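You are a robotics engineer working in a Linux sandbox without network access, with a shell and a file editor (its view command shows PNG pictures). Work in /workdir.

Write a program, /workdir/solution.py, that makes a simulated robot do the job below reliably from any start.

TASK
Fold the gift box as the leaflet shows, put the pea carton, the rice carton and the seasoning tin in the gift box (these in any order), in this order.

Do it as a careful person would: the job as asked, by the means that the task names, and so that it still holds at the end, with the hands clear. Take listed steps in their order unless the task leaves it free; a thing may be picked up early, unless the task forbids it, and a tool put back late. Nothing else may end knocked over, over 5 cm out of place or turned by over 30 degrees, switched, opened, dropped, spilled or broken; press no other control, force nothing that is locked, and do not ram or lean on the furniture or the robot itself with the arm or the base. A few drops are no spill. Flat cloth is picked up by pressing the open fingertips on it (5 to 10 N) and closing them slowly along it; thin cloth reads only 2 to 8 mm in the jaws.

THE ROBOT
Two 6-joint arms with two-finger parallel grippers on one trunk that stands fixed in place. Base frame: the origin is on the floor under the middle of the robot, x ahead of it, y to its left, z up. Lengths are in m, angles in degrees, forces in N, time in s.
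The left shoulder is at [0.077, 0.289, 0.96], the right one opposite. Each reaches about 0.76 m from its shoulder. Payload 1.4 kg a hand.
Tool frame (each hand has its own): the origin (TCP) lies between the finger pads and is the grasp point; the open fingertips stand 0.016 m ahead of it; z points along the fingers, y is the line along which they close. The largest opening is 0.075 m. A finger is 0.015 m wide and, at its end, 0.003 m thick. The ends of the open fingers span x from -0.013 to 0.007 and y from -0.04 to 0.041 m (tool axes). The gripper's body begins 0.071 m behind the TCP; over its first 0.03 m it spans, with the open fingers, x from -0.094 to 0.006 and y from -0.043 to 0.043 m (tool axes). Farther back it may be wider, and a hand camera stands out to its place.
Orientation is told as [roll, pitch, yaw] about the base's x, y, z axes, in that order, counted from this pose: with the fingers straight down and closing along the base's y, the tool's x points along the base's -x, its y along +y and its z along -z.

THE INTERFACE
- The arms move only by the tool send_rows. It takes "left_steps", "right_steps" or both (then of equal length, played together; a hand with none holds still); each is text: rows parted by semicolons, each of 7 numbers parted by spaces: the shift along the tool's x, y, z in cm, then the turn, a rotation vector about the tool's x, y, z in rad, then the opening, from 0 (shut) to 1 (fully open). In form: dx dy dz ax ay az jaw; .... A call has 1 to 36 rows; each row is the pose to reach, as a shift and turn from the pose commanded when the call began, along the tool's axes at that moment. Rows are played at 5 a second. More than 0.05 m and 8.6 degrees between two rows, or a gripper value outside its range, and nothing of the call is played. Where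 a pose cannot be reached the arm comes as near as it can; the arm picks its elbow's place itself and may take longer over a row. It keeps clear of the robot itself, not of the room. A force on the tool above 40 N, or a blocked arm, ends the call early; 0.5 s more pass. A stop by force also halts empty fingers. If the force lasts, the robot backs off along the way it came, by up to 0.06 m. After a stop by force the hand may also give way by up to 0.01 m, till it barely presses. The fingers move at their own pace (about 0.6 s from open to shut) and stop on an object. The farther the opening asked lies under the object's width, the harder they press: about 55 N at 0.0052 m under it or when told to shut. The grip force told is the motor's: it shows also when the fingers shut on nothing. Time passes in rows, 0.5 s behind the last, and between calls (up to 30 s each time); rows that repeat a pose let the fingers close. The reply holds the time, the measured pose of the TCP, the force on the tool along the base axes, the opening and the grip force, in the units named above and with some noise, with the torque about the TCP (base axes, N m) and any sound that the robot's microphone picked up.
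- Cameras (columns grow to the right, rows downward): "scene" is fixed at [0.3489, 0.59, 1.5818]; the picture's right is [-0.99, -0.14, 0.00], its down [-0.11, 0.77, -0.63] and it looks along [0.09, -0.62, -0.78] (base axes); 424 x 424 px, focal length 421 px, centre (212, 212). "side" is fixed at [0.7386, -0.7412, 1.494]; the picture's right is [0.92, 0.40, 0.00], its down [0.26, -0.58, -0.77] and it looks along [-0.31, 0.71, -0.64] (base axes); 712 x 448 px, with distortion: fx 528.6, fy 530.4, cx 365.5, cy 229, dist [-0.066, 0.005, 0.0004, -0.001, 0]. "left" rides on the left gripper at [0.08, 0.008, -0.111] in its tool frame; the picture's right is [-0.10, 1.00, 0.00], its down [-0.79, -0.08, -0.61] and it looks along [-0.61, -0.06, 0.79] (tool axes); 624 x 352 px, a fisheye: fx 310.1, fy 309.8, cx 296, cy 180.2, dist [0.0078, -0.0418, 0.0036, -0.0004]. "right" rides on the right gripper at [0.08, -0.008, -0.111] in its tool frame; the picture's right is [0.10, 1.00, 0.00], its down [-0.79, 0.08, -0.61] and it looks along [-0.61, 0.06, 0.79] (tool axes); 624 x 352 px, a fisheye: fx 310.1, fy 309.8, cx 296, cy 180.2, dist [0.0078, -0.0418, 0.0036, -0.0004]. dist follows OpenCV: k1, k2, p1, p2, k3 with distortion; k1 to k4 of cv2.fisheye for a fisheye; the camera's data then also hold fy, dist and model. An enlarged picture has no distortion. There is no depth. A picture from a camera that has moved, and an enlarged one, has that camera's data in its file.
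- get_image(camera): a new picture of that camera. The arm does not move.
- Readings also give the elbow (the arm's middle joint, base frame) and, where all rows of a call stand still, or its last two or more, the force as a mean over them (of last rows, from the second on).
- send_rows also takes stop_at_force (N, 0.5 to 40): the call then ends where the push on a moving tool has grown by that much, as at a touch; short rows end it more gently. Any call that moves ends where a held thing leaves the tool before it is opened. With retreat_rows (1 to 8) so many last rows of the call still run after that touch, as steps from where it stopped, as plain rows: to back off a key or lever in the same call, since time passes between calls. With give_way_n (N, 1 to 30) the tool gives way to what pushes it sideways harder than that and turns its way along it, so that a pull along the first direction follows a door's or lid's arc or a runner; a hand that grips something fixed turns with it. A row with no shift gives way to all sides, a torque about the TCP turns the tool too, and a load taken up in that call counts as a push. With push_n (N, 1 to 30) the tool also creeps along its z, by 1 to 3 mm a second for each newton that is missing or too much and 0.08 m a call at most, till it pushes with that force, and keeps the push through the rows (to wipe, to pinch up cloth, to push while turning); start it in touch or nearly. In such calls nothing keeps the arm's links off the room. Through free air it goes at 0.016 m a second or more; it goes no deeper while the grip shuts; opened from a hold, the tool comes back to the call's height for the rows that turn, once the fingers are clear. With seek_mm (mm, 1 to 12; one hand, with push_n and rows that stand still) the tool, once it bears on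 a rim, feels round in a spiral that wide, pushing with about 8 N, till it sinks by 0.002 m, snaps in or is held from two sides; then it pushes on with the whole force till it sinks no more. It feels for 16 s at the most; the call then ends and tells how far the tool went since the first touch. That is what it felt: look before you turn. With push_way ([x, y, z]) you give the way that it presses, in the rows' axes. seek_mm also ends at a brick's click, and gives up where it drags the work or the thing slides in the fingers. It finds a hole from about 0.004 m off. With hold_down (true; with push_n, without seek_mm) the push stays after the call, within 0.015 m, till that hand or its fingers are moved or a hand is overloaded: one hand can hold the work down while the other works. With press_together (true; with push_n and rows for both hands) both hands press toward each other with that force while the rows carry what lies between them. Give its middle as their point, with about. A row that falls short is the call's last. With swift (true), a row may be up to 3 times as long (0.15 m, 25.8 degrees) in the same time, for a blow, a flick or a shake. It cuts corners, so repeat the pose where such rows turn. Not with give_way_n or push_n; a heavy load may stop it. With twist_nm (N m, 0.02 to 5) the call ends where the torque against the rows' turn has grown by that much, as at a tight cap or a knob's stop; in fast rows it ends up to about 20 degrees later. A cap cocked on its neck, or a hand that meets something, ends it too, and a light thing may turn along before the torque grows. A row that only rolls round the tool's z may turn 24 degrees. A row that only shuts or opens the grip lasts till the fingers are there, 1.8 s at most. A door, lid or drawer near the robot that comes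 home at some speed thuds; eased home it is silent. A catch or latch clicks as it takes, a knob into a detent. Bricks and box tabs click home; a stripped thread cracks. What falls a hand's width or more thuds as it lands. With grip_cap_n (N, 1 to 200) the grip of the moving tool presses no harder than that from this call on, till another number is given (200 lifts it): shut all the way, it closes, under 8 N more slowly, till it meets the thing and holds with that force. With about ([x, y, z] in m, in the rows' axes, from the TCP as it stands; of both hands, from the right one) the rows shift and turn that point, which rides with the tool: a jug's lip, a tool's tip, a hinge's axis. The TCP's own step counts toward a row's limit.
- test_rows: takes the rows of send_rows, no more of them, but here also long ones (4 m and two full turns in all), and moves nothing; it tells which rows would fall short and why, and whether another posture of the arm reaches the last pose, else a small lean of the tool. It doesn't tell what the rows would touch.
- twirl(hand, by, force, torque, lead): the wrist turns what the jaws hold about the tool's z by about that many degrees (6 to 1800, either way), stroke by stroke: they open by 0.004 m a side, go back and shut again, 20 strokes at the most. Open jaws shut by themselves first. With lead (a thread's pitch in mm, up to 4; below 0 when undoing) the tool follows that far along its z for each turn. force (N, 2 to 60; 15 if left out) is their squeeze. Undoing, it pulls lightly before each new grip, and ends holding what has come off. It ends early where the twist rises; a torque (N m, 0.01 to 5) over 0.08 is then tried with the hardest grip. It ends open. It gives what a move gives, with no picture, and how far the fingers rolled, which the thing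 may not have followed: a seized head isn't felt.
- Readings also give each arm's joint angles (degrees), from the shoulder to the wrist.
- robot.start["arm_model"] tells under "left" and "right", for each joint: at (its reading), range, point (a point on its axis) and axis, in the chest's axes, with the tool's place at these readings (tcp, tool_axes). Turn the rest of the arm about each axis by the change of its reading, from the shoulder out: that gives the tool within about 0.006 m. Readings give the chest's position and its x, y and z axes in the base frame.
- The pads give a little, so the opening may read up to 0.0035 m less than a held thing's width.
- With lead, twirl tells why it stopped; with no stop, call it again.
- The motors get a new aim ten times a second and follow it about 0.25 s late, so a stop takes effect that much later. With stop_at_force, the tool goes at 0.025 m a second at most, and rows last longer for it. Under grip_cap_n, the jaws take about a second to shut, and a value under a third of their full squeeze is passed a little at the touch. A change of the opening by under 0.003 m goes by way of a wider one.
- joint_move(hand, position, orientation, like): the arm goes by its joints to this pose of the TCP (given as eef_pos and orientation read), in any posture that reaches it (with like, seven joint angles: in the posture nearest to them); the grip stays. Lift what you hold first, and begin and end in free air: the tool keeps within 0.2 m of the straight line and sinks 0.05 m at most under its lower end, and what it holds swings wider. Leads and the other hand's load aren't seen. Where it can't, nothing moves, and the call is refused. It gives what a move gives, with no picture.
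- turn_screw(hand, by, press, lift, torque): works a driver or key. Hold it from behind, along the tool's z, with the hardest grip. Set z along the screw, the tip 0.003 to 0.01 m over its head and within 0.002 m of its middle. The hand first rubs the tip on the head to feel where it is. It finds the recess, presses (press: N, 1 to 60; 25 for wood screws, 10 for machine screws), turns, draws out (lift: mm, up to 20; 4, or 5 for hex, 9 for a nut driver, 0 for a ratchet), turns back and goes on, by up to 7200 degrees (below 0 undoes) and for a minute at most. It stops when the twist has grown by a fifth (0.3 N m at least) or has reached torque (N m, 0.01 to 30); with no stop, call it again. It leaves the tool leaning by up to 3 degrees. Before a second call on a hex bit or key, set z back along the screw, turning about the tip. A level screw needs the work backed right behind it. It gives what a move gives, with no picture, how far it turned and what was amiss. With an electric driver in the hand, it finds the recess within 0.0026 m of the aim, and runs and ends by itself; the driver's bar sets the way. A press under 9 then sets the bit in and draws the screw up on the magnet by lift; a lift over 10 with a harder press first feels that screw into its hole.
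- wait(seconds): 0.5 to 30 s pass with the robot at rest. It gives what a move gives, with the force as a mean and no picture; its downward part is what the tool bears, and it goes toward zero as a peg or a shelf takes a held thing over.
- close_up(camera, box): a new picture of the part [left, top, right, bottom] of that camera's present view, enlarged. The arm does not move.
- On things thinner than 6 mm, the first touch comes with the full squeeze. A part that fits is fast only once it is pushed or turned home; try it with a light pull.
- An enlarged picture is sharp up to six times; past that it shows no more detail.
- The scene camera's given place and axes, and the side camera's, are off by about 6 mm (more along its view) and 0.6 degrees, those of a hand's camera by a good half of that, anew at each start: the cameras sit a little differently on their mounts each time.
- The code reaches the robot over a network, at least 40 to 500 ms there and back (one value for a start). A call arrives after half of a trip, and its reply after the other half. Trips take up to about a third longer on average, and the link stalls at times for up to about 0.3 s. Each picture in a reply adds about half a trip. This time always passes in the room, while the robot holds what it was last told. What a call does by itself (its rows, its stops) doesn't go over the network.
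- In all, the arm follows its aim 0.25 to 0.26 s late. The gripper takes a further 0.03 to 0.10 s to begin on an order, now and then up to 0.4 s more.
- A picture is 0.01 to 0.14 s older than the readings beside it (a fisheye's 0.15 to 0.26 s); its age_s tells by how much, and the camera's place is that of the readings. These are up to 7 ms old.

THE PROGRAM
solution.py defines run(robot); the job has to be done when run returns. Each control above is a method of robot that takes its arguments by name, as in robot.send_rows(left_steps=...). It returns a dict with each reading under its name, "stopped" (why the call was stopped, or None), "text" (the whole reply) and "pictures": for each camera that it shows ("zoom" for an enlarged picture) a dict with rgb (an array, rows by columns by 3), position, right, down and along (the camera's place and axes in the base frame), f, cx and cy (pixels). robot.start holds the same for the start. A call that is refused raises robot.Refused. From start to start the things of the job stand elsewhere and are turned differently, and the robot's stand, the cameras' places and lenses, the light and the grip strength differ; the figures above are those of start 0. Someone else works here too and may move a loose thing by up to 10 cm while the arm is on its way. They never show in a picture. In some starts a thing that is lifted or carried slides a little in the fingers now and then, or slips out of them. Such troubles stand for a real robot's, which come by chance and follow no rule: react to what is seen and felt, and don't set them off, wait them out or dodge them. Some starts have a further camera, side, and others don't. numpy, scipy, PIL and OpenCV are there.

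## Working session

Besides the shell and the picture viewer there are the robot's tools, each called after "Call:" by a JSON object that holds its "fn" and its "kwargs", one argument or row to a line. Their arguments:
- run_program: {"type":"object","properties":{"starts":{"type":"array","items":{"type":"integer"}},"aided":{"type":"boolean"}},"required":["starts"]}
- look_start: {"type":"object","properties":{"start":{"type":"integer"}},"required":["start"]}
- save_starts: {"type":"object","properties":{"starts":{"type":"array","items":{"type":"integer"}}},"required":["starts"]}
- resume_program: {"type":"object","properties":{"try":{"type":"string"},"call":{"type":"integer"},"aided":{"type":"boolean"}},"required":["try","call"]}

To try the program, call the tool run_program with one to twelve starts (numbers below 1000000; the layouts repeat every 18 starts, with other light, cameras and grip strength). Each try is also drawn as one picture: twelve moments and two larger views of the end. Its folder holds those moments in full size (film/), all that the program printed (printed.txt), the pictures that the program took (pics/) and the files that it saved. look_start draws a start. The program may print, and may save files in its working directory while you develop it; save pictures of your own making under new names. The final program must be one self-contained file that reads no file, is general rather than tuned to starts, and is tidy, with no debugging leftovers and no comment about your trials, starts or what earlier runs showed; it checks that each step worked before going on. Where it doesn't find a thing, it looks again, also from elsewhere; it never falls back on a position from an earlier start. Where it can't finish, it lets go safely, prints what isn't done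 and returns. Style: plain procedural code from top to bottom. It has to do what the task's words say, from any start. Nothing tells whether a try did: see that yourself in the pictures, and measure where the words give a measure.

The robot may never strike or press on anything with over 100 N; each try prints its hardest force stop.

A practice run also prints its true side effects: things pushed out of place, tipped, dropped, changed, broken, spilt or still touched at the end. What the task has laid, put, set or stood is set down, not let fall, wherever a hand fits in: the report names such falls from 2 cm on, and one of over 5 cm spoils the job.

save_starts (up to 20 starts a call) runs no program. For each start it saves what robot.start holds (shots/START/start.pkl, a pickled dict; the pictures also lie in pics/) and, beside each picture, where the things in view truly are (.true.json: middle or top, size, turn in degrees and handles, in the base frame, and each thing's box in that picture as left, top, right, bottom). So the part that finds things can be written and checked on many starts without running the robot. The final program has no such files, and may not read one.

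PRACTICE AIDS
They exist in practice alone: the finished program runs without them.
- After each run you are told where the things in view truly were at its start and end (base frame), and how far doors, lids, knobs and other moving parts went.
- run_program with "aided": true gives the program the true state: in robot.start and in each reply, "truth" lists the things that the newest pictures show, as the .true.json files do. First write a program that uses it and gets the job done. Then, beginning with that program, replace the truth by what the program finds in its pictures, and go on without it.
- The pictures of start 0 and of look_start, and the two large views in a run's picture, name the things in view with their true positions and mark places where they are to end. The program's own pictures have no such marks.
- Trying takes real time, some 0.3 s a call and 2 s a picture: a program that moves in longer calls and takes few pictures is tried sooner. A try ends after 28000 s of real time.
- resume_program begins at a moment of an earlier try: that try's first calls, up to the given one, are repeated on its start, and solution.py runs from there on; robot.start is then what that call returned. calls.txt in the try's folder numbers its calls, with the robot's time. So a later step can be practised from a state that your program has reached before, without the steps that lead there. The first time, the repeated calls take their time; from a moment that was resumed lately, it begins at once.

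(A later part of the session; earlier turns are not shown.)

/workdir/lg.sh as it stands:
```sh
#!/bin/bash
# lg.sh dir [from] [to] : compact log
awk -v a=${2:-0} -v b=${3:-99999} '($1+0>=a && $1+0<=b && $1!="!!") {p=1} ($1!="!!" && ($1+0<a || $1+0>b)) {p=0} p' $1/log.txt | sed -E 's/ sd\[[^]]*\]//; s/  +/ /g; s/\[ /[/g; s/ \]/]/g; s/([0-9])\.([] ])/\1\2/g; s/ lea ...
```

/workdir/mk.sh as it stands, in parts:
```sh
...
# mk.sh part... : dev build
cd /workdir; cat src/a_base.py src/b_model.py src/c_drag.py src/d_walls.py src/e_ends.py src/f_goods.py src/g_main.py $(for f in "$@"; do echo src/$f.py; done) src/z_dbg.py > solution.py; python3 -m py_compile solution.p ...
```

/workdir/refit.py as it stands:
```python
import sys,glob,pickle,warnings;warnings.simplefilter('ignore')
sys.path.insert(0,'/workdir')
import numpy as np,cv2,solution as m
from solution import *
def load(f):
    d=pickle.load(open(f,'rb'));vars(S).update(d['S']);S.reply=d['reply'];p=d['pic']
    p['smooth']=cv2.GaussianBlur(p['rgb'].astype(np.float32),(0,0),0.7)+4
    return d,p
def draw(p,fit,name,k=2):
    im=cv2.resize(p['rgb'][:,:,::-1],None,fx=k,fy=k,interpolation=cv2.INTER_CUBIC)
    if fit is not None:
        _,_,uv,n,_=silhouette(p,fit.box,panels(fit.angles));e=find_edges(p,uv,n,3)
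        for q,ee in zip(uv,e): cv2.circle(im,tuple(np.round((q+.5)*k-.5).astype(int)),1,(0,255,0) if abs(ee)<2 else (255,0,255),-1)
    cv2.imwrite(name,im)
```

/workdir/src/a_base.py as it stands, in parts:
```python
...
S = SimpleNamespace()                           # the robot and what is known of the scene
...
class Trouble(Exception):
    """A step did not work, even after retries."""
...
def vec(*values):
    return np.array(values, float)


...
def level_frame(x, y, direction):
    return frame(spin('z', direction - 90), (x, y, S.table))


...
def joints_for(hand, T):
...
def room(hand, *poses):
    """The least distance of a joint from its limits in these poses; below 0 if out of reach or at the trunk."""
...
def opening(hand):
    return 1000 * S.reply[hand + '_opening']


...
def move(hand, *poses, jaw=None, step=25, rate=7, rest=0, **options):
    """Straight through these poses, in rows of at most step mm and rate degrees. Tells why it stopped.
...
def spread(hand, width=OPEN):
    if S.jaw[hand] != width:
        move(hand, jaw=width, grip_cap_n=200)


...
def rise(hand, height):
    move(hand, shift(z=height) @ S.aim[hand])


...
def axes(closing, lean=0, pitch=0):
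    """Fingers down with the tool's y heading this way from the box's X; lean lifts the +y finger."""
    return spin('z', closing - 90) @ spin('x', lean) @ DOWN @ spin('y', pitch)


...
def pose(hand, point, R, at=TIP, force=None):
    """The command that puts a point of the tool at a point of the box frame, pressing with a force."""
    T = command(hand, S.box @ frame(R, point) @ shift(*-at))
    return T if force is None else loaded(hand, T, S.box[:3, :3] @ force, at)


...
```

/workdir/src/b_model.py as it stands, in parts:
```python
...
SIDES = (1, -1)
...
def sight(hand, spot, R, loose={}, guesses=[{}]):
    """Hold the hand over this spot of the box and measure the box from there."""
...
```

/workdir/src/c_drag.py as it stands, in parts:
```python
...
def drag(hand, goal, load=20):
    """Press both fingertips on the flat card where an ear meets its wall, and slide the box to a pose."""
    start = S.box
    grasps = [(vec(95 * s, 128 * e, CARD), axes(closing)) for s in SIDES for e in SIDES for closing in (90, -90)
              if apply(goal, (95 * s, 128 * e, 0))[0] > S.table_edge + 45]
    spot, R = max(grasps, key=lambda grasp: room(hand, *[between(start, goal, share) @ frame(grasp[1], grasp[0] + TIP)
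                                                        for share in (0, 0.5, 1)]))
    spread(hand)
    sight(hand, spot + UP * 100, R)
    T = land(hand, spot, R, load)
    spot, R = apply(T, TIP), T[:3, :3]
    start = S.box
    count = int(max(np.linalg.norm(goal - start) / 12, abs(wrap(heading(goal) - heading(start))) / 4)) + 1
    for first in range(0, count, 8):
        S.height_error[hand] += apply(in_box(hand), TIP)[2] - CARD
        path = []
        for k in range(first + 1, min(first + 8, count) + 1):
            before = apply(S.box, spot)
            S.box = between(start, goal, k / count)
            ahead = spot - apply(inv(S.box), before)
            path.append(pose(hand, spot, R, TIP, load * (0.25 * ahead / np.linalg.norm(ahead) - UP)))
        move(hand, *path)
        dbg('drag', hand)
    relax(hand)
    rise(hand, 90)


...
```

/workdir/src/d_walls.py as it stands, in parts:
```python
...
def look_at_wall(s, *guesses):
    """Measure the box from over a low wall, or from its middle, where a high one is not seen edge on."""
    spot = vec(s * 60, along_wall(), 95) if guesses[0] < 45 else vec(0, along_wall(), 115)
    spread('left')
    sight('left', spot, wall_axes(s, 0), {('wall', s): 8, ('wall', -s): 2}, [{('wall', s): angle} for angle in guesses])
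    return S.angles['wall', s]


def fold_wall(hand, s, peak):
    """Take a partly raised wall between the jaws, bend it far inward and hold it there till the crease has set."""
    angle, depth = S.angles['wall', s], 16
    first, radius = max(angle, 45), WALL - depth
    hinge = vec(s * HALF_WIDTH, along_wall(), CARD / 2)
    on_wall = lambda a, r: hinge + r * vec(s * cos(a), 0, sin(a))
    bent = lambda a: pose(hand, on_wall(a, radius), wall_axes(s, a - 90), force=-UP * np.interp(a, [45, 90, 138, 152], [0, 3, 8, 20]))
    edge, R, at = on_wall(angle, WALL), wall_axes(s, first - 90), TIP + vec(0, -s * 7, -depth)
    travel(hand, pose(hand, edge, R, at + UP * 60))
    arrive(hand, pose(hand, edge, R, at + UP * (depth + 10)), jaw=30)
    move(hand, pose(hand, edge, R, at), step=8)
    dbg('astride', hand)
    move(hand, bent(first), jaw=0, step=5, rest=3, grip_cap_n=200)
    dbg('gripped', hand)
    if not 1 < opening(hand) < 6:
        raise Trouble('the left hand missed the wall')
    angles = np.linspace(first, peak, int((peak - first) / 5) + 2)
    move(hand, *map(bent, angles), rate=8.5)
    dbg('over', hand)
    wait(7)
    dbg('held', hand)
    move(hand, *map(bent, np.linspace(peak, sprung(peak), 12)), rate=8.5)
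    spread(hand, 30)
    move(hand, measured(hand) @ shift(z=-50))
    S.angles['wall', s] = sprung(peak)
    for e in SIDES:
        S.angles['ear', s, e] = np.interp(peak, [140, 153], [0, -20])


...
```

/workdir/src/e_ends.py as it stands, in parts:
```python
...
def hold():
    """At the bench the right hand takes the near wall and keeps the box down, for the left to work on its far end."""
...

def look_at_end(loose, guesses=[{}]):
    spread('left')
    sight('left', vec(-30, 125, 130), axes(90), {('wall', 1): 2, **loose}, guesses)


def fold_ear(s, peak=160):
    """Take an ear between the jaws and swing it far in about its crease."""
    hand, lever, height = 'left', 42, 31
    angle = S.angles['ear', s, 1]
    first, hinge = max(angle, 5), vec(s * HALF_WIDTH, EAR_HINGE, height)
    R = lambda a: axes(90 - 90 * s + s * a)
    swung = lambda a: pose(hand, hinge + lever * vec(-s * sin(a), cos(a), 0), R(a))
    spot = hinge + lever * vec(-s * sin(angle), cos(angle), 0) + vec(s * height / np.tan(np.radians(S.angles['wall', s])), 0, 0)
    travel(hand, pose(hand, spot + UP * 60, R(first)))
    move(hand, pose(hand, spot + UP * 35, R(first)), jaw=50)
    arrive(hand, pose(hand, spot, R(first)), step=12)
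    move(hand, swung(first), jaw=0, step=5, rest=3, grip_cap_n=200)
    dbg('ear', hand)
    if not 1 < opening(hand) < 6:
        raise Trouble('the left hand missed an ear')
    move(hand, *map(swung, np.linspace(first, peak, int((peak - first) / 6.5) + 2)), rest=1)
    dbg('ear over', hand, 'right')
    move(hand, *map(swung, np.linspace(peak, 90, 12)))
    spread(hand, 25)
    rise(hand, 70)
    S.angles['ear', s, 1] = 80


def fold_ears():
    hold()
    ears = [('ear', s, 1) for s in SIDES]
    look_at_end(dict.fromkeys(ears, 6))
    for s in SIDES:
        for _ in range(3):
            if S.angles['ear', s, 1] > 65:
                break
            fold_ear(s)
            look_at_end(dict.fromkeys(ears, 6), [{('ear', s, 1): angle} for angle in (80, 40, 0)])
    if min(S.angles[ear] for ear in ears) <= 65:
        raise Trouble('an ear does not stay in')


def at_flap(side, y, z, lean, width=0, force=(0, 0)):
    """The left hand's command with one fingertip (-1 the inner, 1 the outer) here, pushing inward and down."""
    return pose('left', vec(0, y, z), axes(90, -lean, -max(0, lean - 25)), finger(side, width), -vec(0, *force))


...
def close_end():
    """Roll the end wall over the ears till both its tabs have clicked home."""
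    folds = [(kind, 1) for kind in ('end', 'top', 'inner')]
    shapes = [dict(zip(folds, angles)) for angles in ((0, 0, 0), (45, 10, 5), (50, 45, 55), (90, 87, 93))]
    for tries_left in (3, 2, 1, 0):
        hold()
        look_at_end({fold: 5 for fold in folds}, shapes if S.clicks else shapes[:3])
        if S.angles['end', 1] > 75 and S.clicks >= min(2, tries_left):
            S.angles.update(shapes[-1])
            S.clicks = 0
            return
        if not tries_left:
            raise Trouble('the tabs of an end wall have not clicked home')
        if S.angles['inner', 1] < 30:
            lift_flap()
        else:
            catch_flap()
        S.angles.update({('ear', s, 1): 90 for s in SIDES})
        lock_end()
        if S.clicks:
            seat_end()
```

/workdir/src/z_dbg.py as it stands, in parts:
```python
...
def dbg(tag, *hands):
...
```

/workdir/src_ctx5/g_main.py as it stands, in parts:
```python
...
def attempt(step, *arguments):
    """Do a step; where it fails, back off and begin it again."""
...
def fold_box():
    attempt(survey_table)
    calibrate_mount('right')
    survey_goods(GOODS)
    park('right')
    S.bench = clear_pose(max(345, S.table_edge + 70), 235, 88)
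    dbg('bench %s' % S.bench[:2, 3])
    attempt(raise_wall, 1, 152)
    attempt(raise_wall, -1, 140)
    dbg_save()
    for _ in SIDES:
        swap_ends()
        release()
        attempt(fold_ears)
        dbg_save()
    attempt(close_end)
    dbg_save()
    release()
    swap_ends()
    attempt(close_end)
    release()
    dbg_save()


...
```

```bash
cd /workdir; W=200 ./lg.sh runs/045_start11 9 | sed 's/ | box.* t[0-9]* / | /' | head -75; for s in 1 7; do grep -E "TROUBLE|refused|leaned|GAVE" runs/045_start$s/log.txt | cut -c1-100 | head -12; done
```

```text
 10 fit9 204/0.000 d[-1.1 3 0.8 -0.1 -0.1 -1] 
 16 land2 | l tip [-93.2 126.8 2.8] F [-2 1 20] o74.9 g0 | 
 18 drag | l tip [-102.3 116.3 3.1] F [-3 -9 20] o74.1 g0 | 
 21 drag | l tip [-102.6 119.8 1.2] F [-4 -8 18] o74.5 g0 | 
 22 drag | l tip [-105.8 121.7 1.9] F [-7 -2 17] o74.5 g0 | 
 27 fit10 145/0.000 d[29.1 -32.9 -0 0.6 -0 20.7] 
 28 fit11 140/0.000 d[4.2 0.3 1.4 0.3 0.1 -0.1] 
 30 fit12 91/0.000 d[2 4.1 -0.5 0.4 -0.1 -0.5] 
 38 land2 | l tip [96.4 126.3 1.1] F [-0 -0 21] o74.9 g0 | 
 40 drag | l tip [100.2 143 3.6] lean 2.5 F [0 9 20] o74.1 g0 | 
 45 fit13 119/0.000 d[-2.3 -31.7 1.7 -0.8 0.5 15.9] 
 46 fit14 128/0.000 d[1.5 -3.6 1.3 0.4 -0.2 0.5] 
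 48 fit15 83/0.000 d[1.8 3.8 -1.1 0.4 -0.3 -0.2] 
 55 land2 | l tip [97 126.2 1.4] F [0 2 20] o74.9 g0 | 
 57 drag | l tip [100.1 142.2 3.5] lean 2.3 F [0 8 20] o74.1 g0 | 
 62 fit16 128/0.000 d[-4.1 -32.4 2 -0.6 0.5 16.5] 
 63 fit17 129/0.000 d[1 -2.8 1.2 0.4 0.3 -0] 
 65 fit18 82/0.000 d[3.5 4.4 -1 0.6 -0.3 -0.6] 
 72 land2 | l tip [97.5 125.8 1.2] F [1 1 21] o74.9 g0 | 
 74 drag | l tip [100.6 138.9 2.8] F [-0 8 19] o74.5 g0 | 
 79 fit19 122/0.000 d[-7.9 -30.8 2.2 -0.7 -0.1 14.5] 
 80 fit20 122/0.000 d[1.5 0.1 1 -0.4 -0.1 0.2] 
 82 fit21 83/0.000 d[3.3 5.8 -0.1 -0.1 0.1 -0.9] 
 89 land2 | l tip [95.9 125 -0.4] F [-1 -2 21] o74.9 g0 | 
 90 drag | l tip [97.8 132.6 2.9] F [0 8 20] o74.5 g0 | 
 96 fit22 116/0.000 d[-2.4 -17.6 0.4 -1.5 0.5 11.3] 
 97 fit23 124/0.000 d[-1 -6.2 3.8 1 -0.5 1.4] w+ 1~3(-0) w- 0~2(0)
 104 land2 | l tip [89.6 -0.9 1.2] lean 2.6 F [-1 -0 25] o74.9 g0 | 
 110 pinch | l tip [89.3 -0.8 1.5] lean 2.8 F [1 0 25] o67.5 g16 | 
 112 tilt | l tip [75.6 1.3 18.1] lean -36.5 F [3 -1 24] o49.9 g0 | w+=16
 116 fit24 131/0.000 d[-2 1.1 2.6 1.1 0.2 -0.4] w+ 17~3(16) w- 1~2(0)
 116 leaned [-10 0 0] [359 130.9 807.9]
 122 astride | l tip [109 -1 16.6] lean 43.4 F [4 1 4] o30.0 g0 | w+=16
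 124 gripped | l tip [86.7 -1.3 34.3] lean 46.7 F [1 1 1] o2.0 g53 | w+=41
 130 over | l tip [32.8 6.4 23.9] lean -62.2 F [-2 -1 29] o3.1 g53 | e+-=-10 e++=-10 E-=-2 w+=144
 138 held | l tip [31 5.9 18.4] lean -62.3 F [-4 -1 21] o2.0 g53 | e+-=-44 e++=-44 E-=-2 w+=152
 146 fit25 120/0.000 d[2.2 0.6 -0.3 -0.5 -0 -0.6] w+ 89~2(88) w- 0~2(1)
 148 fit26 117/0.000 d[2.3 -0.2 -0.4 -0.7 -0.3 -0.2] w- -1~3(1) w+ 89~2(88)
 154 land2 | l tip [-91.2 -1.3 -0.9] lean -2.4 F [-0 -2 24] o74.9 g0 | e+-=-21 e++?-21 E-=-2 w+=88
 159 pinch | l tip [-90.4 -1.1 1.5] lean -2.6 F [0 -1 25] o67.1 g14 | e+-=-21 e++?-21 w+=88
 162 tilt | l tip [-82 -0.9 21.2] lean 38.4 F [-5 -2 24] o56.9 g6 | e+-=-21 e++=-21 w-=50 w+=88
 166 fit27 99/0.000 d[-0.7 -0.8 1.5 -1.4 -0.5 0.2] w- 23~3(21) w+ 89~2(88)
 172 astride | l tip [-103.1 -2.4 17.6] lean -44.8 F [-2 -0 1] o30.0 g0 | e+-=-21 e++?-21 w-=21 w+=88
 174 gripped | l tip [-90 -3.4 33.6] lean -47.1 F [-1 0 0] o2.0 g52 | e+-=-21 e++?-21 w-=41 w+=88
 178 over | l tip [-36.7 -5.1 28.1] lean 48.1 F [1 -0 13] o2.0 g53 | e+-=-21 e++=-21 w-=136 w+=88
 186 held | l tip [-36.7 -5.1 27.9] lean 48.1 F [1 -1 11] o2.0 g54 | e--=-2 e-+=-2 e+-=-21 e++=-21 w-=136 w+=88
 194 fit28 113/0.000 d[1 -2.6 -2.3 1.8 -0.3 0.4] w- 75~2(79) w+ 89~1(88)
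 194 SAVE state029
 194 carry s 1 twist -104 room 44
 195 fit30 112/0.000 d[0.3 0.3 0.7 0.2 0 -0.5] w+ 77~2(79) w- 89~1(88)
 201 take | l tip [74.2 1 27] F [-0 0 1] o2.0 g53 | e--=-21 e-+=-21 w-=87 w+=91
 207 carried | l tip [78.9 0.1 29.1] lean 2.2 F [-0 2 2] o2.0 g54 | e--=-21 e-+=-21 E-=2 w-=87 w+=93
 213 fit31 156/0.000 d[12.9 -14.6 1.3 -0.6 1 0.6] w+ 79~1(80) w- 90~1(87)
 219 take | r tip [-68.3 -52.6 29.3] F [0 -0 0] o2.0 g53 | e--=-21 e-+=-21 w-=88 w+=80
 222 held | r tip [-67.7 -54.1 27.3] F [-0 -2 8] o2.0 g53 | e--=-21 e-+=-21 w-=88 w+=80
 224 fit32 162/0.000 d[-0.7 4 -0.7 -0.3 -0.1 -0.4] w+ 79~1(80) e++ 1~1(-1) e-+ -22~1(-21)
 231 ear | l tip [68.8 151.5 30] F [2 1 0] o2.0 g52 | e--=-21 e-+=-21 e++=6 w-=89 w+=90
 237 ear over | l tip [45.9 79.1 30.9] F [-1 5 -0] o3.1 g53 | r tip [-66.6 -58.7 27.4] F [-0 -3 9] o2.0 g53 | e--=-21 e-+=-21 e++=146 w-=88 w+=89
 244 fit33 164/0.000 d[-0.8 1.7 1.4 0.2 0.4 0.7] w+ 80~1(80) e++ 79~2(78) e-+ -23~2(-21)
 251 ear | l tip [-66.4 152.5 31.3] F [-2 -2 -1] o2.0 g53 | e--=-21 e-+=4 e++=78 w-=89 w+=80
 257 ear over | l tip [-43 73.2 30.5] F [6 5 0] o2.3 g54 | r tip [-69.4 -58.8 27.5] F [-5 -6 9] o2.3 g52 | e--=-21 e-+=147 e++=78 w-=88 w+=80
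 265 fit34 174/0.000 d[-4.7 -1.1 1.4 0.2 0.3 -1.4] w+ 80~1(80) e++ 78~1(78) e-+ -0~1(79)
 272 ear | l tip [-66.5 152 31.5] F [-1 -0 1] o0.0 g41 | e--=-21 e-+=79 e++=78 w-=89 w+=80
 272 TROUBLE fold_ears: the left hand missed an ear | l tip [-66.5 152 31.5] F [-1 -0 1] o0.0 g41 | r tip [-63.4 -59.6 27.5] F [-1 -0 8] o2.0 g53 | e--=-21 e-+=79 e++=78 w-=
 286 fit35 135/0.003 d[10.1 -8 1.5 0.4 0.5 -0.9] w+ 80~1(80) w- 90~1(89)
 292 take | r tip [-68.3 -52.5 28.1] F [0 1 -1] o2.0 g53 | e--=-21 e-+=79 e++=78 w-=89 w+=80
 294 held | r tip [-67.7 -54.5 26.3] F [0 -1 7] o2.0 g53 | e--=-21 e-+=79 e++=78 w-=89 w+=80
 296 fit36 177/0.000 d[0.8 4.6 0.2 0 0.3 -0.1] w+ 80~1(80) e++ 78~1(78) e-+ -0~1(79)
 303 ear | l tip [-65.6 152.6 31.3] F [1 1 -2] o0.0 g30 | e--=-21 e-+=79 e++=78 w-=89 w+=80
 303 TROUBLE fold_ears: the left hand missed an ear | l tip [-65.6 152.6 31.3] F [1 1 -2] o0.0 g30 | r tip [-68.2 -59.2 26.3] F [-0 0 8] o2.0 g53 | e--=-21 e-+=79 e++=78 w-=
 317 fit37 133/0.004 d[5.7 -5.6 -0.2 0.3 0.6 -0.8] w+ 80~1(80) w- 89~1(89)
 323 take | r tip [-68.9 -53.1 28.7] F [1 1 0] o2.0 g53 | e--=-21 e-+=79 e++=78 w-=89 w+=80
 326 held | r tip [-68.6 -54.9 26.8] F [0 -0 7] o2.0 g53 | e--=-21 e-+=79 e++=78 w-=89 w+=80
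 328 fit38 174/0.000 d[-0.7 3.1 0.3 0.1 -0.1 -0.5] w+ 80~1(80) e++ 77~1(78) e-+ -0~1(79)
 334 ear | l tip [-66.4 152.2 31.1] F [-1 0 -0] o0.0 g41 | e--=-21 e-+=79 e++=78 w-=89 w+=80
 153 leaned [  0. -10.   0.] [340.4 467.4 808.2]
 258 TROUBLE fold_ears: the left hand missed an ear | l tip [-66.7 151.8  30.1] lean -0.2 F [-1. -0.
 289 TROUBLE fold_ears: the left hand missed an ear | l tip [-65.3 152.1  32. ] lean -0.0 F [-0. -0.
 321 TROUBLE fold_ears: the left hand missed an ear | l tip [-65.9 152.5  31.8] lean -0.1 F [-1.  0.
 331 GAVE UP the left hand missed an ear
  81 leaned [-10.   0.   0.] [342.3 132.4 809.1]
 228 TROUBLE fold_ears: the left hand missed an ear | l tip [-42.9 142.   30.9] lean 0.0 F [-0. -0. 
 275 TROUBLE fold_ears: the left hand missed an ear | l tip [-66.1 152.7  31.1] lean -0.2 F [-1.  0.
 304 TROUBLE fold_ears: the left hand missed an ear | l tip [-66.1 152.9  31.5] lean -0.1 F [-1.  1.
 314 GAVE UP the left hand missed an ear
```

```bash
cd /workdir && for s in 1 7; do W=130 ./lg.sh runs/045_start$s 8 75 | sed 's/ | box.*//' | grep -v good | head -14; done; cat > t14.py <<'E'
from refit import *
d,p=load('runs/045_start11/fit034.pkl')
for x,y in ((345,235),(375,260),(360,200)):
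  S.box=level_frame(x,y,88)
  for Y,z in ((150,110),(170,120),(170,140)):
    T=pose('left',vec(0,Y,z),axes(0)); print(x,y,Y,z,room('left',T),joints_for('left',T))
E
python3 t14.py; grep -n "" runs/045_start11/calls.txt | awk '$2>=217 && $2<=225' | head
```

```text
 8 bench [345 235]
 10 fit8 103/0.000 d[6 -7.1 3 0 -0.4 -1.5] 
 17 land2 | l tip [-97.9 -126.7 1.4] F [0 1 20] o74.9 g0
 20 drag | l tip [-123.3 -127 1.4] F [-8 -3 20] o74.9 g0
 22 drag | l tip [-129.1 -126.1 2] F [-9 -1 18] o74.9 g0
 27 fit9 11/0.184 d[9.9 -12.1 1.4 -0.6 -1.7 -5.1] 
 27 fit10 142/0.000 d[1.2 -3.1 1.3 0.8 0.6 -1.5] 
 29 fit11 139/0.000 d[0.8 -2.1 -0.2 0.4 0.1 -1.6] 
 31 fit12 110/0.000 d[1 -2.9 -1.6 -0.4 0.2 2.5] 
 39 land2 | l tip [96.1 -127 0.6] F [-0 1 20] o74.9 g0
 41 drag | l tip [92.6 -138.4 4] lean -2.0 F [-4 -8 19] o74.1 g0
 42 drag | l tip [91.2 -138.7 2.9] lean -2.0 F [-4 -8 19] o74.1 g0
 47 fit13 119/0.000 d[-9.9 27.7 2.8 0.8 -0.5 -21.3] 
 49 fit14 107/0.000 d[0.6 2.7 -0.3 -0.4 -0 0] 
 8 bench [355 235]
 9 fit10 206/0.000 d[-12.8 -3.4 -0.8 -0.5 -0.6 -4.9] 
 15 land2 | l tip [-95.2 127.7 3.3] F [1 -0 20] o74.9 g0
 17 drag | l tip [-94.5 117.9 3.1] F [3 -8 20] o74.3 g0
 19 drag | l tip [-90.1 113.7 3.9] lean -2.9 F [5 -10 23] o74.2 g0
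 21 drag | l tip [-87.2 113.5 3.1] lean -3.3 F [6 -7 20] o74.3 g0
 25 fit11 117/0.000 d[-0.5 -25.5 -2.8 -1.2 1 9] 
 26 fit12 122/0.000 d[3.7 -3.6 1.6 0.3 -0.3 0.1] 
 27 fit13 130/0.000 d[-4.3 -3 0.9 0.3 -0.6 1.9] w+ 0~3(0) w- 0~2(-0)
 34 land2 | l tip [90 -11.3 1.8] lean 2.8 F [0 0 25] o74.9 g0
 39 pinch | l tip [88.9 -10.9 1.4] lean 3.0 F [1 1 25] o63.7 g14
 42 tilt | l tip [66.5 -11.6 10.4] lean -34.0 F [-1 1 20] o23.1 g0
 48 fit14 83/0.000 d[7.2 4.1 0.4 0.6 0.2 -4.3] 
 54 land2 | l tip [95.7 126.4 0.9] F [-0 0 20] o75.0 g0
345 235 150 110 17.7175971399559 [  -8.3   11.9  118.3   51.8   89.7 -100.3]
345 235 170 120 13.985299503511257 [ -12.    11.8  115.9   54.3   89.8 -104. ]
345 235 170 140 13.985300602508985 [ -12.    10.2  113.    58.8   89.8 -104. ]
375 260 150 110 14.191472946164424 [ -11.8   18.7  109.4   53.9   89.8 -103.8]
375 260 170 120 10.891111632138205 [ -15.1   18.9  106.7   56.4   89.9 -107.1]
375 260 170 140 10.891107815602425 [ -15.1   17.4  103.8   60.7   89.9 -107.1]
360 200 150 110 24.531764119064462 [ -1.5  14.3 115.2  52.4  89.5 -93.5]
360 200 170 120 20.862620027792715 [ -5.1  13.8 113.4  54.8  89.6 -97.1]
360 200 170 140 20.862620096391794 [ -5.1  12.2 110.6  59.2  89.6 -97.1]
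148:148 217.1 s send_rows
149:149 218.0 s send_rows
150:150 219.3 s send_rows
151:151 221.9 s send_rows
152:152 223.1 s send_rows
153:153 224.1 s joint_move
154:154 224.2 s get_image
```

```bash
cd /workdir && grep -h "drag" runs/027_start14/log.txt runs/026_start14/log.txt | cut -c1-90 | head -5; for s in 1 7; do W=170 ./lg.sh runs/045_start$s 8 190 | sed 's/ | box.* t[0-9]* / | /' | grep -E "pinch|tilt|held|astride|w[+-] .*~"; done
```

```text
  14 drag | l tip [ 78.8 125.2   1.7] lean -0.0 F [-2.  5. 19.] o75.1 g0 | box [383, 186, 
  16 drag | l tip [ 75.3 125.8   1.6] lean -0.2 F [-0.  7. 20.] o74.5 g0 | box [345, 242, 
  18 drag | l tip [ 93.  119.    2.9] lean -2.2 F [ 1.  8. 18.] o74.2 g0 | box [276, 270, 
  19 drag | l tip [ 94.8 121.3   3.8] lean -1.3 F [ 1. 10. 21.] o74.2 g0 | box [268, 274, 
  36 drag | l tip [ 75.2 116.    1.2] lean -1.7 F [-3.  4. 17.] o75.1 g0 | box [273, 305, 
 84 fit20 118/0.000 d[1.6 -2.5 0.7 -0.3 -0.2 1.3] w+ -0~2(0) w- -0~2(-0)
 96 pinch | l tip [90.5 35.5 1.5] lean 2.0 F [0 0 24] o65.5 g12 | 
 98 tilt | l tip [77.9 34.8 17.4] lean -37.1 F [-0 -2 24] o55.6 g0 | w+=38
 102 fit21 118/0.000 d[-0.2 4.9 0.8 0.6 0.1 -1.2] w+ 17~3(19) w- 0~2(-0)
 108 astride | l tip [108.9 35.9 17.2] lean 44.5 F [5 1 5] o30.4 g0 | w+=19
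 123 held | l tip [26.5 30.9 16.6] lean -59.0 F [-3 -2 22] o2.1 g51 | e+-=-31 e++=-31 w+=149
 132 fit22 112/0.000 d[0.7 5.4 -0 -0.3 0.8 0.4] w+ 86~2(86) w- 0~2(1)
 134 fit23 113/0.000 d[-1.7 0.4 -0.3 -0.7 0 0.1] w- 0~3(1) w+ 86~1(86)
 146 pinch | l tip [-91.3 38.1 1.4] F [-1 1 25] o65.5 g13 | e+-=-14 e++=-14 w+=86
 148 tilt | l tip [-79.6 40.6 22.2] lean 37.6 F [-3 0 26] o56.4 g4 | e+-=-14 e++=-14 w-=46 w+=86
 153 fit24 88/0.000 d[-3.5 -1.6 -0.4 -0.7 -0.8 0.7] w- 24~3(20) w+ 86~1(86)
 158 astride | l tip [-101.5 39.3 16.4] lean -45.1 F [-1 0 1] o30.2 g0 | e+-=-14 e++=-14 w-=20 w+=86
 173 held | l tip [-34.3 42.2 28.7] lean 48.5 F [2 -0 14] o2.1 g51 | e--=-5 e-+=-5 e+-=-14 e++=-14 w-=138 w+=86
 180 fit25 106/0.000 d[7.6 -2.9 -1.7 1.1 0.3 1.5] w- 76~2(79) w+ 86~1(86)
 182 fit27 112/0.000 d[-1.9 0.6 0.6 -0.2 -0.1 -0.6] w+ 76~2(79) w- 86~2(86)
 27 fit13 130/0.000 d[-4.3 -3 0.9 0.3 -0.6 1.9] w+ 0~3(0) w- 0~2(-0)
 39 pinch | l tip [88.9 -10.9 1.4] lean 3.0 F [1 1 25] o63.7 g14 | 
 42 tilt | l tip [66.5 -11.6 10.4] lean -34.0 F [-1 1 20] o23.1 g0 | 
 62 fit16 126/0.000 d[4.4 -8.2 0.6 0.9 -0.4 2.2] w+ 4~3(0) w- 0~2(0)
 74 pinch | l tip [90.2 -5.9 1.7] F [0 -1 26] o61.9 g14 | 
 76 tilt | l tip [82.1 -5 20.1] lean -39.0 F [5 -1 22] o52.4 g7 | w+=45
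 81 fit17 112/0.000 d[-2.2 6 3.9 2.4 -0.3 -2.7] w+ 19~4(19) w- 1~2(0)
 86 astride | l tip [105.5 -7.9 13.5] lean 45.2 F [3 1 3] o29.5 g0 | w+=19
 101 held | l tip [29.7 -7.6 17.8] lean -59.8 F [-2 -1 21] o2.0 g57 | e+-=-28 e++=-28 E-=-2 w+=148
 108 fit18 118/0.000 d[-1.3 6.1 -1 -1.3 0.3 -0.2] w+ 87~1(84) w- 1~2(1)
 110 fit19 111/0.000 d[1.5 -0.2 -1 -1.2 0.1 -0.1] w- 1~3(1) w+ 87~2(84)
 122 pinch | l tip [-90.3 -6.2 1.6] lean -2.5 F [-1 -0 24] o64.5 g13 | e+-=-13 e++=-13 w+=84
 124 tilt | l tip [-81.2 -5.8 20.7] lean 38.0 F [-5 0 21] o55.6 g6 | e+-=-13 e++=-13 w-=49 w+=84
 128 fit20 92/0.000 d[0.7 -3.8 3.4 -3.5 -1.5 0] w- 21~3(20) w+ 86~2(84)
 133 astride | l tip [-103.9 -8.1 15.4] lean -44.6 F [-0 -1 0] o30.2 g0 | e+-=-13 e++?-13 w-=20 w+=84
 148 held | l tip [-36 -9 25.5] lean 48.6 F [-0 -1 10] o2.0 g58 | e-+=-2 e+-=-12 e++=-13 w-=136 w+=84
 155 fit21 102/0.000 d[0.6 -7.1 0.9 1.9 1.5 0.6] w- 78~3(76) w+ 85~1(84)
 156 fit23 103/0.000 d[3.6 3.2 -1.7 0 0.2 -0.6] w+ 78~3(76) w- 83~1(84)
 173 fit24 111/0.000 d[4.8 -4.4 -1.3 -0.6 0.1 1.7] w+ 79~2(80) w- 85~1(84)
 181 held | r tip [-70 -54.8 27.2] F [0 1 8] o2.0 g57 | e--=-12 e-+=-12 w-=88 w+=80
 183 fit25 142/0.000 d[-1.1 3.7 -2.1 1.3 0.5 -1.1] w+ 79~1(80) e++ -0~1(-1) e-+ -13~1(-12)
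```

```bash
cd /workdir && python3 - <<'E'
s=open('src/c_drag.py').read()
s=s.replace("load * (0.25 * ahead","load * (0.42 * ahead")
open('src/c_drag.py','w').write(s)
s=open('src/d_walls.py').read()
s=s.replace("[45, 90, 138, 152], [0, 3, 8, 20]","[45, 90, 138, 156], [0, 3, 8, 24]")
open('src/d_walls.py','w').write(s)
s=open('src/g_main.py').read()
s=s.replace("attempt(raise_wall, 1, 152)","attempt(raise_wall, 1, 156)")
open('src/g_main.py','w').write(s)
s=open('src/e_ends.py').read()
s=s.replace('''def look_at_end(loose, guesses=[{}]):
    spread('left')
    sight('left', vec(-30, 125, 130), axes(90), {('wall', 1): 2, **loose}, guesses)
''','''def look_at_ears():
    """Measure the far ears from beyond them, where they stand out against the table unless they are in."""
    ears = [('ear', s, 1) for s in SIDES]
    guesses = [{}] + [{ear: angle} for ear in ears for angle in (80, 35, 0) if abs(angle - S.angles[ear]) > 25]
    spread('left')
    sight('left', vec(0, 165, 120), axes(0), {**{ear: 6 for ear in ears}, **{('wall', s): 2 for s in SIDES}}, guesses)
''')
s=s.replace('''    dbg('ear over', hand, 'right')
    move(hand, *map(swung, np.linspace(peak, 90, 12)))
    spread(hand, 25)
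    rise(hand, 70)
    S.angles['ear', s, 1] = 80
''','''    dbg('ear over', hand, 'right')
    S.angles['ear', s, 1] = 80 if opening(hand) > 1 else 35
    move(hand, *map(swung, np.linspace(peak, 90, 12)))
    spread(hand, 25)
    rise(hand, 70)
''')
s=s[:s.index('def fold_ears():')]+'''def fold_ears():
    hold()
    for _ in range(6):
        look_at_ears()
        out = [s for s in SIDES if S.angles['ear', s, 1] < 60]
        if not out:
            return
        fold_ear(out[0])
    raise Trouble('an ear does not stay in')


'''+s[s.index('def at_flap('):]
s=s.replace('''        look_at_end({fold: 5 for fold in folds}, shapes if S.clicks else shapes[:3])
''','''        spread('left')
        sight('left', vec(-30, 125, 130), axes(90), {fold: 5 for fold in folds}, shapes if S.clicks else shapes[:3])
''')
open('src/e_ends.py','w').write(s)
E
./mk.sh x4
```

```text
(no output)
```

Call:
{"fn": "run_program", "kwargs": {
  "starts": [1,7,11,4],
  "aided": true
}}

```text
start 1: the program ran to its end; ended at 281 s after 192 calls; force stops 2, the hardest at 40 N; side effects: none; picture: runs/046_start1/film.png
truly, at the start (base frame, m): gift box middle [0.365, 0.141, 0.741], turned -52.0 degrees; pea carton middle [0.45, -0.229, 0.772], turned 82.0 degrees; gift box inside top [0.368, 0.144, 0.743], turned -52.0 degrees; rice carton middle [0.533, -0.24, 0.772], turned 82.0 degrees; seasoning tin middle [0.475, -0.349, 0.772], turned -8.0 degrees; gift box front wall middle [0.289, 0.083, 0.741], turned to 0.0 degrees (shut 90.0, open 0.0); gift box right front ear middle [0.376, -0.028, 0.741], turned to 0.0 degrees (shut 90.0, open 0.0); gift box left front ear middle [0.204, 0.195, 0.741], turned to 0.0 degrees (shut 90.0, open 0.0); gift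 box right outer wall middle [0.45, 0.03, 0.741], turned to 0.0 degrees (shut 90.0, open 0.0); gift box left outer wall middle [0.28, 0.252, 0.741], turned to 0.0 degrees (shut 90.0, open 0.0); gift box back wall middle [0.441, 0.199, 0.741], turned to 0.0 degrees (shut 90.0, open 0.0); gift box right wall top middle [0.469, 0.006, 0.741], turned to 0.0 degrees (shut 90.0, open 0.0); gift box left wall top middle [0.261, 0.276, 0.741], turned to 0.0 degrees (shut 90.0, open 0.0); gift box right inner wall middle [0.487, -0.017, 0.741], turned to 0.0 degrees (shut 90.0, open 0.0); gift box right back ear middle [0.526, 0.087, 0.741], turned to 0.0 degrees (shut 90.0, open 0.0); gift box left inner wall middle [0.243, 0.299, 0.741], turned to 0.0 degrees (shut 90.0, open 0.0)
truly, at the end (base frame, m): gift box middle [0.372, 0.235, 0.741], turned -89.0 degrees; pea carton middle [0.45, -0.229, 0.772], turned 82.0 degrees; gift box inside top [0.376, 0.235, 0.743], turned -89.0 degrees; rice carton middle [0.533, -0.24, 0.772], turned 82.0 degrees; seasoning tin middle [0.475, -0.349, 0.772], turned -8.0 degrees; gift box left front ear middle [0.289, 0.372, 0.767], turned to -20.9 degrees (shut 90.0, open 0.0); gift box left back ear middle [0.412, 0.352, 0.771], turned to 78.1 degrees (shut 90.0, open 0.0); gift box left inner wall middle [0.368, 0.434, 0.742], turned to -0.0 degrees (shut 90.0, open 0.0); gift box left wall top middle [0.368, 0.405, 0.742], turned to 0.0 degrees (shut 90.0, open 0.0); gift box left outer wall middle [0.369, 0.375, 0.742], turned to 0.1 degrees (shut 90.0, open 0.0); maple board middle [0.485, -0.282, 0.745], turned -8.0 degrees; gift box front wall middle [0.303, 0.233, 0.768], turned to 89.2 degrees (shut 90.0, open 0.0); gift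 box back wall middle [0.445, 0.236, 0.768], turned to 81.4 degrees (shut 90.0, open 0.0); gift box right front ear middle [0.293, 0.095, 0.767], turned to -24.3 degrees (shut 90.0, open 0.0); gift box right inner wall middle [0.376, 0.036, 0.742], turned to -0.0 degrees (shut 90.0, open 0.0); gift box right outer wall middle [0.375, 0.095, 0.742], turned to 0.0 degrees (shut 90.0, open 0.0)
truly, parts that move: gift box front wall turns from 90 (shut) to 0 (open) degrees: 0 at the start, 0 to 151.5 on the way, 89.2 at the end; gift box right front ear turns from 90 (shut) to 0 (open) degrees: 0 at the start, -49.1 to 0.1 on the way, -24.3 at the end; gift box left front ear turns from 90 (shut) to 0 (open) degrees: 0 at the start, -41.7 to 0.2 on the way, -20.9 at the end; gift box right outer wall turns from 90 (shut) to 0 (open) degrees: 0 at the start, 0 to 0.7 on the way, 0 at the end; gift box left outer wall turns from 90 (shut) to 0 (open) degrees: 0 at the start, 0 to 0.6 on the way, 0.1 at the end; gift box back wall turns from 90 (shut) to 0 (open) degrees: 0 at the start, 0 to 138.1 on the way, 81.4 at the end; gift box right wall top turns from 90 (shut) to 0 (open) degrees: 0 at the start, 0 to 0.7 on the way, 0.2 at the end; gift box left wall top turns from 90 (shut) to 0 (open) degrees: 0 at the start, -0.2 to 0 on the way, 0 at the end

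start 7: the program ran to its end; ended at 407 s after 277 calls; force stops 0; side effects: none; picture: runs/046_start7/film.png
truly, at the start (base frame, m): gift box middle [0.446, 0.097, 0.741], turned 69.0 degrees; pea carton middle [0.464, -0.302, 0.772], turned -176.0 degrees; gift box inside top [0.442, 0.098, 0.743], turned 69.0 degrees; rice carton middle [0.458, -0.219, 0.772], turned -176.0 degrees; seasoning tin middle [0.577, -0.252, 0.772], turned 94.0 degrees; gift box left back ear middle [0.307, 0.0, 0.741], turned to 0.0 degrees (shut 90.0, open 0.0); gift box back wall middle [0.357, 0.132, 0.741], turned to 0.0 degrees (shut 90.0, open 0.0); gift box left outer wall middle [0.395, -0.034, 0.741], turned to 0.0 degrees (shut 90.0, open 0.0); gift box left wall top middle [0.384, -0.061, 0.741], turned to 0.0 degrees (shut 90.0, open 0.0); gift box left inner wall middle [0.374, -0.089, 0.741], turned to 0.0 degrees (shut 90.0, open 0.0); gift box right back ear middle [0.409, 0.262, 0.741], turned to 0.0 degrees (shut 90.0, open 0.0); gift box left front ear middle [0.483, -0.069, 0.741], turned to 0.0 degrees (shut 90.0, open 0.0); gift box front wall middle [0.535, 0.062, 0.741], turned to 0.0 degrees (shut 90.0, open 0.0); gift box right outer wall middle [0.497, 0.227, 0.741], turned to 0.0 degrees (shut 90.0, open 0.0); gift box right wall top middle [0.508, 0.255, 0.741], turned to 0.0 degrees (shut 90.0, open 0.0); gift box right inner wall middle [0.519, 0.282, 0.741], turned to 0.0 degrees (shut 90.0, open 0.0)
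truly, at the end (base frame, m): gift box middle [0.358, 0.229, 0.741], turned 85.0 degrees; pea carton middle [0.464, -0.302, 0.772], turned -176.0 degrees; gift box inside top [0.354, 0.229, 0.743], turned 85.0 degrees; rice carton middle [0.458, -0.219, 0.772], turned -176.0 degrees; seasoning tin middle [0.577, -0.252, 0.772], turned 94.0 degrees; gift box right inner wall middle [0.372, 0.401, 0.783], turned to 0.4 degrees (shut 90.0, open 0.0); gift box right back ear middle [0.324, 0.347, 0.772], turned to 80.3 degrees (shut 90.0, open 0.0); gift box right wall top middle [0.371, 0.395, 0.755], turned to 66.3 degrees (shut 90.0, open 0.0); gift box right front ear middle [0.409, 0.345, 0.769], turned to 72.0 degrees (shut 90.0, open 0.0); gift box right outer wall middle [0.369, 0.368, 0.746], turned to 10.5 degrees (shut 90.0, open 0.0); gift box back wall middle [0.285, 0.235, 0.768], turned to 80.0 degrees (shut 90.0, open 0.0); maple board middle [0.509, -0.257, 0.745], turned 94.0 degrees; gift box front wall middle [0.428, 0.223, 0.768], turned to 86.5 degrees (shut 90.0, open 0.0); gift box left back ear middle [0.305, 0.115, 0.772], turned to 74.8 degrees (shut 90.0, open 0.0); gift box left front ear middle [0.389, 0.111, 0.769], turned to 79.5 degrees (shut 90.0, open 0.0); gift box left inner wall middle [0.342, 0.03, 0.744], turned to 1.1 degrees (shut 90.0, open 0.0)
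truly, parts that move: gift box left back ear turns from 90 (shut) to 0 (open) degrees: 0 at the start, -1.3 to 142.2 on the way, 74.8 at the end; gift box back wall turns from 90 (shut) to 0 (open) degrees: 0 at the start, 0 to 135.5 on the way, 80 at the end; gift box left outer wall turns from 90 (shut) to 0 (open) degrees: 0 at the start, -1.9 to 3.9 on the way, 0.9 at the end; gift box left wall top turns from 90 (shut) to 0 (open) degrees: 0 at the start, 0 to 1.5 on the way, 1.3 at the end; gift box left inner wall turns from 90 (shut) to 0 (open) degrees: 0 at the start, 0 to 1.2 on the way, 1.1 at the end; gift box right back ear turns from 90 (shut) to 0 (open) degrees: 0 at the start, -1.5 to 152.1 on the way, 80.3 at the end; gift box left front ear turns from 90 (shut) to 0 (open) degrees: 0 at the start, -47.5 to 149.5 on the way, 79.5 at the end; gift box front wall turns from 90 (shut) to 0 (open) degrees: 0 at the start, 0 to 153.3 on the way, 86.5 at the end

start 11: the program ran to its end; ended at 452 s after 281 calls; force stops 3, the hardest at 41 N; side effects: none; picture: runs/046_start11/film.png
truly, at the start (base frame, m): gift box middle [0.455, 0.202, 0.741], turned -99.0 degrees; pea carton middle [0.445, -0.312, 0.772], turned 178.0 degrees; gift box inside top [0.459, 0.201, 0.743], turned -99.0 degrees; rice carton middle [0.448, -0.228, 0.772], turned 178.0 degrees; seasoning tin middle [0.562, -0.274, 0.772], turned 88.0 degrees; gift box right front ear middle [0.34, 0.077, 0.741], turned to 0.0 degrees (shut 90.0, open 0.0); gift box front wall middle [0.36, 0.216, 0.741], turned to 0.0 degrees (shut 90.0, open 0.0); gift box right outer wall middle [0.433, 0.063, 0.741], turned to 0.0 degrees (shut 90.0, open 0.0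); gift box right wall top middle [0.429, 0.034, 0.741], turned to 0.0 degrees (shut 90.0, open 0.0); gift box right inner wall middle [0.424, 0.005, 0.741], turned to 0.0 degrees (shut 90.0, open 0.0); gift box left front ear middle [0.383, 0.355, 0.741], turned to 0.0 degrees (shut 90.0, open 0.0); gift box right back ear middle [0.527, 0.048, 0.741], turned to 0.0 degrees (shut 90.0, open 0.0); gift box back wall middle [0.549, 0.187, 0.741], turned to 0.0 degrees (shut 90.0, open 0.0); gift box left outer wall middle [0.476, 0.34, 0.741], turned to 0.0 degrees (shut 90.0, open 0.0); gift box left wall top middle [0.48, 0.37, 0.741], turned to 0.0 degrees (shut 90.0, open 0.0); maple board middle [0.494, -0.272, 0.745], turned 88.0 degrees
truly, at the end (base frame, m): gift box middle [0.354, 0.207, 0.741], turned -99.0 degrees; pea carton middle [0.445, -0.312, 0.772], turned 178.0 degrees; gift box inside top [0.358, 0.207, 0.743], turned -99.0 degrees; rice carton middle [0.448, -0.228, 0.772], turned 178.0 degrees; seasoning tin middle [0.562, -0.274, 0.772], turned 88.0 degrees; gift box left inner wall middle [0.378, 0.36, 0.772], turned to 26.4 degrees (shut 90.0, open 0.0); gift box left front ear middle [0.329, 0.328, 0.771], turned to 79.5 degrees (shut 90.0, open 0.0); gift box left wall top middle [0.38, 0.372, 0.745], turned to 89.6 degrees (shut 90.0, open 0.0); gift box left back ear middle [0.413, 0.317, 0.77], turned to 75.9 degrees (shut 90.0, open 0.0); gift box left outer wall middle [0.375, 0.346, 0.742], turned to 0.0 degrees (shut 90.0, open 0.0); maple board middle [0.494, -0.272, 0.745], turned 88.0 degrees; gift box front wall middle [0.282, 0.219, 0.768], turned to 81.3 degrees (shut 90.0, open 0.0); gift box back wall middle [0.425, 0.196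, 0.768], turned to 84.2 degrees (shut 90.0, open 0.0); gift box right inner wall middle [0.323, 0.01, 0.744], turned to 1.0 degrees (shut 90.0, open 0.0); gift box right front ear middle [0.293, 0.099, 0.771], turned to 77.5 degrees (shut 90.0, open 0.0); gift box right back ear middle [0.377, 0.086, 0.77], turned to 78.9 degrees (shut 90.0, open 0.0)
truly, parts that move: gift box right front ear turns from 90 (shut) to 0 (open) degrees: 0 at the start, -3.9 to 147.5 on the way, 77.5 at the end; gift box front wall turns from 90 (shut) to 0 (open) degrees: 0 at the start, 0 to 137.5 on the way, 81.3 at the end; gift box right outer wall turns from 90 (shut) to 0 (open) degrees: 0 at the start, -1.9 to 3.6 on the way, 0.9 at the end; gift box right wall top turns from 90 (shut) to 0 (open) degrees: 0 at the start, -0.1 to 1.5 on the way, 1.1 at the end; gift box right inner wall turns from 90 (shut) to 0 (open) degrees: 0 at the start, 0 to 1.1 on the way, 1 at the end; gift box left front ear turns from 90 (shut) to 0 (open) degrees: 0 at the start, -3.9 to 149.1 on the way, 79.5 at the end; gift box right back ear turns from 90 (shut) to 0 (open) degrees: 0 at the start, -63.2 to 148 on the way, 78.9 at the end; gift box back wall turns from 90 (shut) to 0 (open) degrees: 0 at the start, 0 to 158 on the way, 84.2 at the end

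start 4: the program ran to its end; ended at 494 s after 338 calls; force stops 0; side effects: none; picture: runs/046_start4/film.png
truly, at the start (base frame, m): gift box middle [0.367, 0.31, 0.741], turned -110.0 degrees; pea carton middle [0.379, -0.203, 0.772], turned -59.0 degrees; gift box inside top [0.371, 0.309, 0.743], turned -110.0 degrees; rice carton middle [0.307, -0.246, 0.772], turned -59.0 degrees; seasoning tin middle [0.284, -0.124, 0.772], turned -149.0 degrees; gift box right outer wall middle [0.319, 0.179, 0.741], turned to 0.0 degrees (shut 90.0, open 0.0); gift box right wall top middle [0.309, 0.151, 0.741], turned to 0.0 degrees (shut 90.0, open 0.0); gift box right front ear middle [0.23, 0.21, 0.741], turned to 0.0 degrees (shut 90.0, open 0.0); gift box right inner wall middle [0.299, 0.123, 0.741], turned to 0.0 degrees (shut 90.0, open 0.0); gift box right back ear middle [0.407, 0.146, 0.741], turned to 0.0 degrees (shut 90.0, open 0.0); gift box front wall middle [0.277, 0.343, 0.741], turned to 0.0 degrees (shut 90.0, open 0.0); gift box back wall middle [0.457, 0.278, 0.741], turned to 0.0 degrees (shut 90.0, open 0.0); maple board middle [0.319, -0.183, 0.745], turned -149.0 degrees; gift box left outer wall middle [0.415, 0.442, 0.741], turned to 0.0 degrees (shut 90.0, open 0.0); gift box left front ear middle [0.326, 0.475, 0.741], turned to 0.0 degrees (shut 90.0, open 0.0); gift box left back ear middle [0.503, 0.411, 0.741], turned to 0.0 degrees (shut 90.0, open 0.0)
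truly, at the end (base frame, m): gift box middle [0.359, 0.224, 0.741], turned -93.0 degrees; pea carton middle [0.379, -0.203, 0.772], turned -59.0 degrees; gift box inside top [0.363, 0.224, 0.743], turned -93.0 degrees; rice carton middle [0.307, -0.246, 0.772], turned -59.0 degrees; seasoning tin middle [0.284, -0.124, 0.772], turned -149.0 degrees; gift box left inner wall middle [0.368, 0.383, 0.813], turned to 1.4 degrees (shut 90.0, open 0.0); gift box left wall top middle [0.367, 0.372, 0.786], turned to 15.6 degrees (shut 90.0, open 0.0); gift box left front ear middle [0.323, 0.34, 0.771], turned to 82.6 degrees (shut 90.0, open 0.0); gift box left outer wall middle [0.366, 0.354, 0.762], turned to 50.9 degrees (shut 90.0, open 0.0); gift box left back ear middle [0.412, 0.339, 0.774], turned to 75.5 degrees (shut 90.0, open 0.0); maple board middle [0.319, -0.183, 0.745], turned -149.0 degrees; gift box front wall middle [0.286, 0.228, 0.768], turned to 81.0 degrees (shut 90.0, open 0.0); gift box back wall middle [0.435, 0.22, 0.767], turned to 74.8 degrees (shut 90.0, open 0.0); gift box right front ear middle [0.309, 0.109, 0.771], turned to 75.6 degrees (shut 90.0, open 0.0); gift box right back ear middle [0.399, 0.106, 0.774], turned to 78.9 degrees (shut 90.0, open 0.0); gift box right inner wall middle [0.348, 0.025, 0.744], turned to 1.1 degrees (shut 90.0, open 0.0)
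truly, parts that move: gift box right outer wall turns from 90 (shut) to 0 (open) degrees: 0 at the start, 0 to 3.8 on the way, 0.7 at the end; gift box right wall top turns from 90 (shut) to 0 (open) degrees: 0 at the start, -0.2 to 1.4 on the way, 1.3 at the end; gift box right front ear turns from 90 (shut) to 0 (open) degrees: 0 at the start, -3.3 to 144.1 on the way, 75.6 at the end; gift box right inner wall turns from 90 (shut) to 0 (open) degrees: 0 at the start, -0.1 to 1.1 on the way, 1.1 at the end; gift box right back ear turns from 90 (shut) to 0 (open) degrees: 0 at the start, -45.3 to 148.3 on the way, 78.9 at the end; gift box front wall turns from 90 (shut) to 0 (open) degrees: 0 at the start, 0 to 137 on the way, 81 at the end; gift box back wall turns from 90 (shut) to 0 (open) degrees: 0 at the start, 0 to 152.7 on the way, 74.8 at the end; gift box left outer wall turns from 90 (shut) to 0 (open) degrees: 0 at the start, 0 to 90.8 on the way, 50.9 at the end
```

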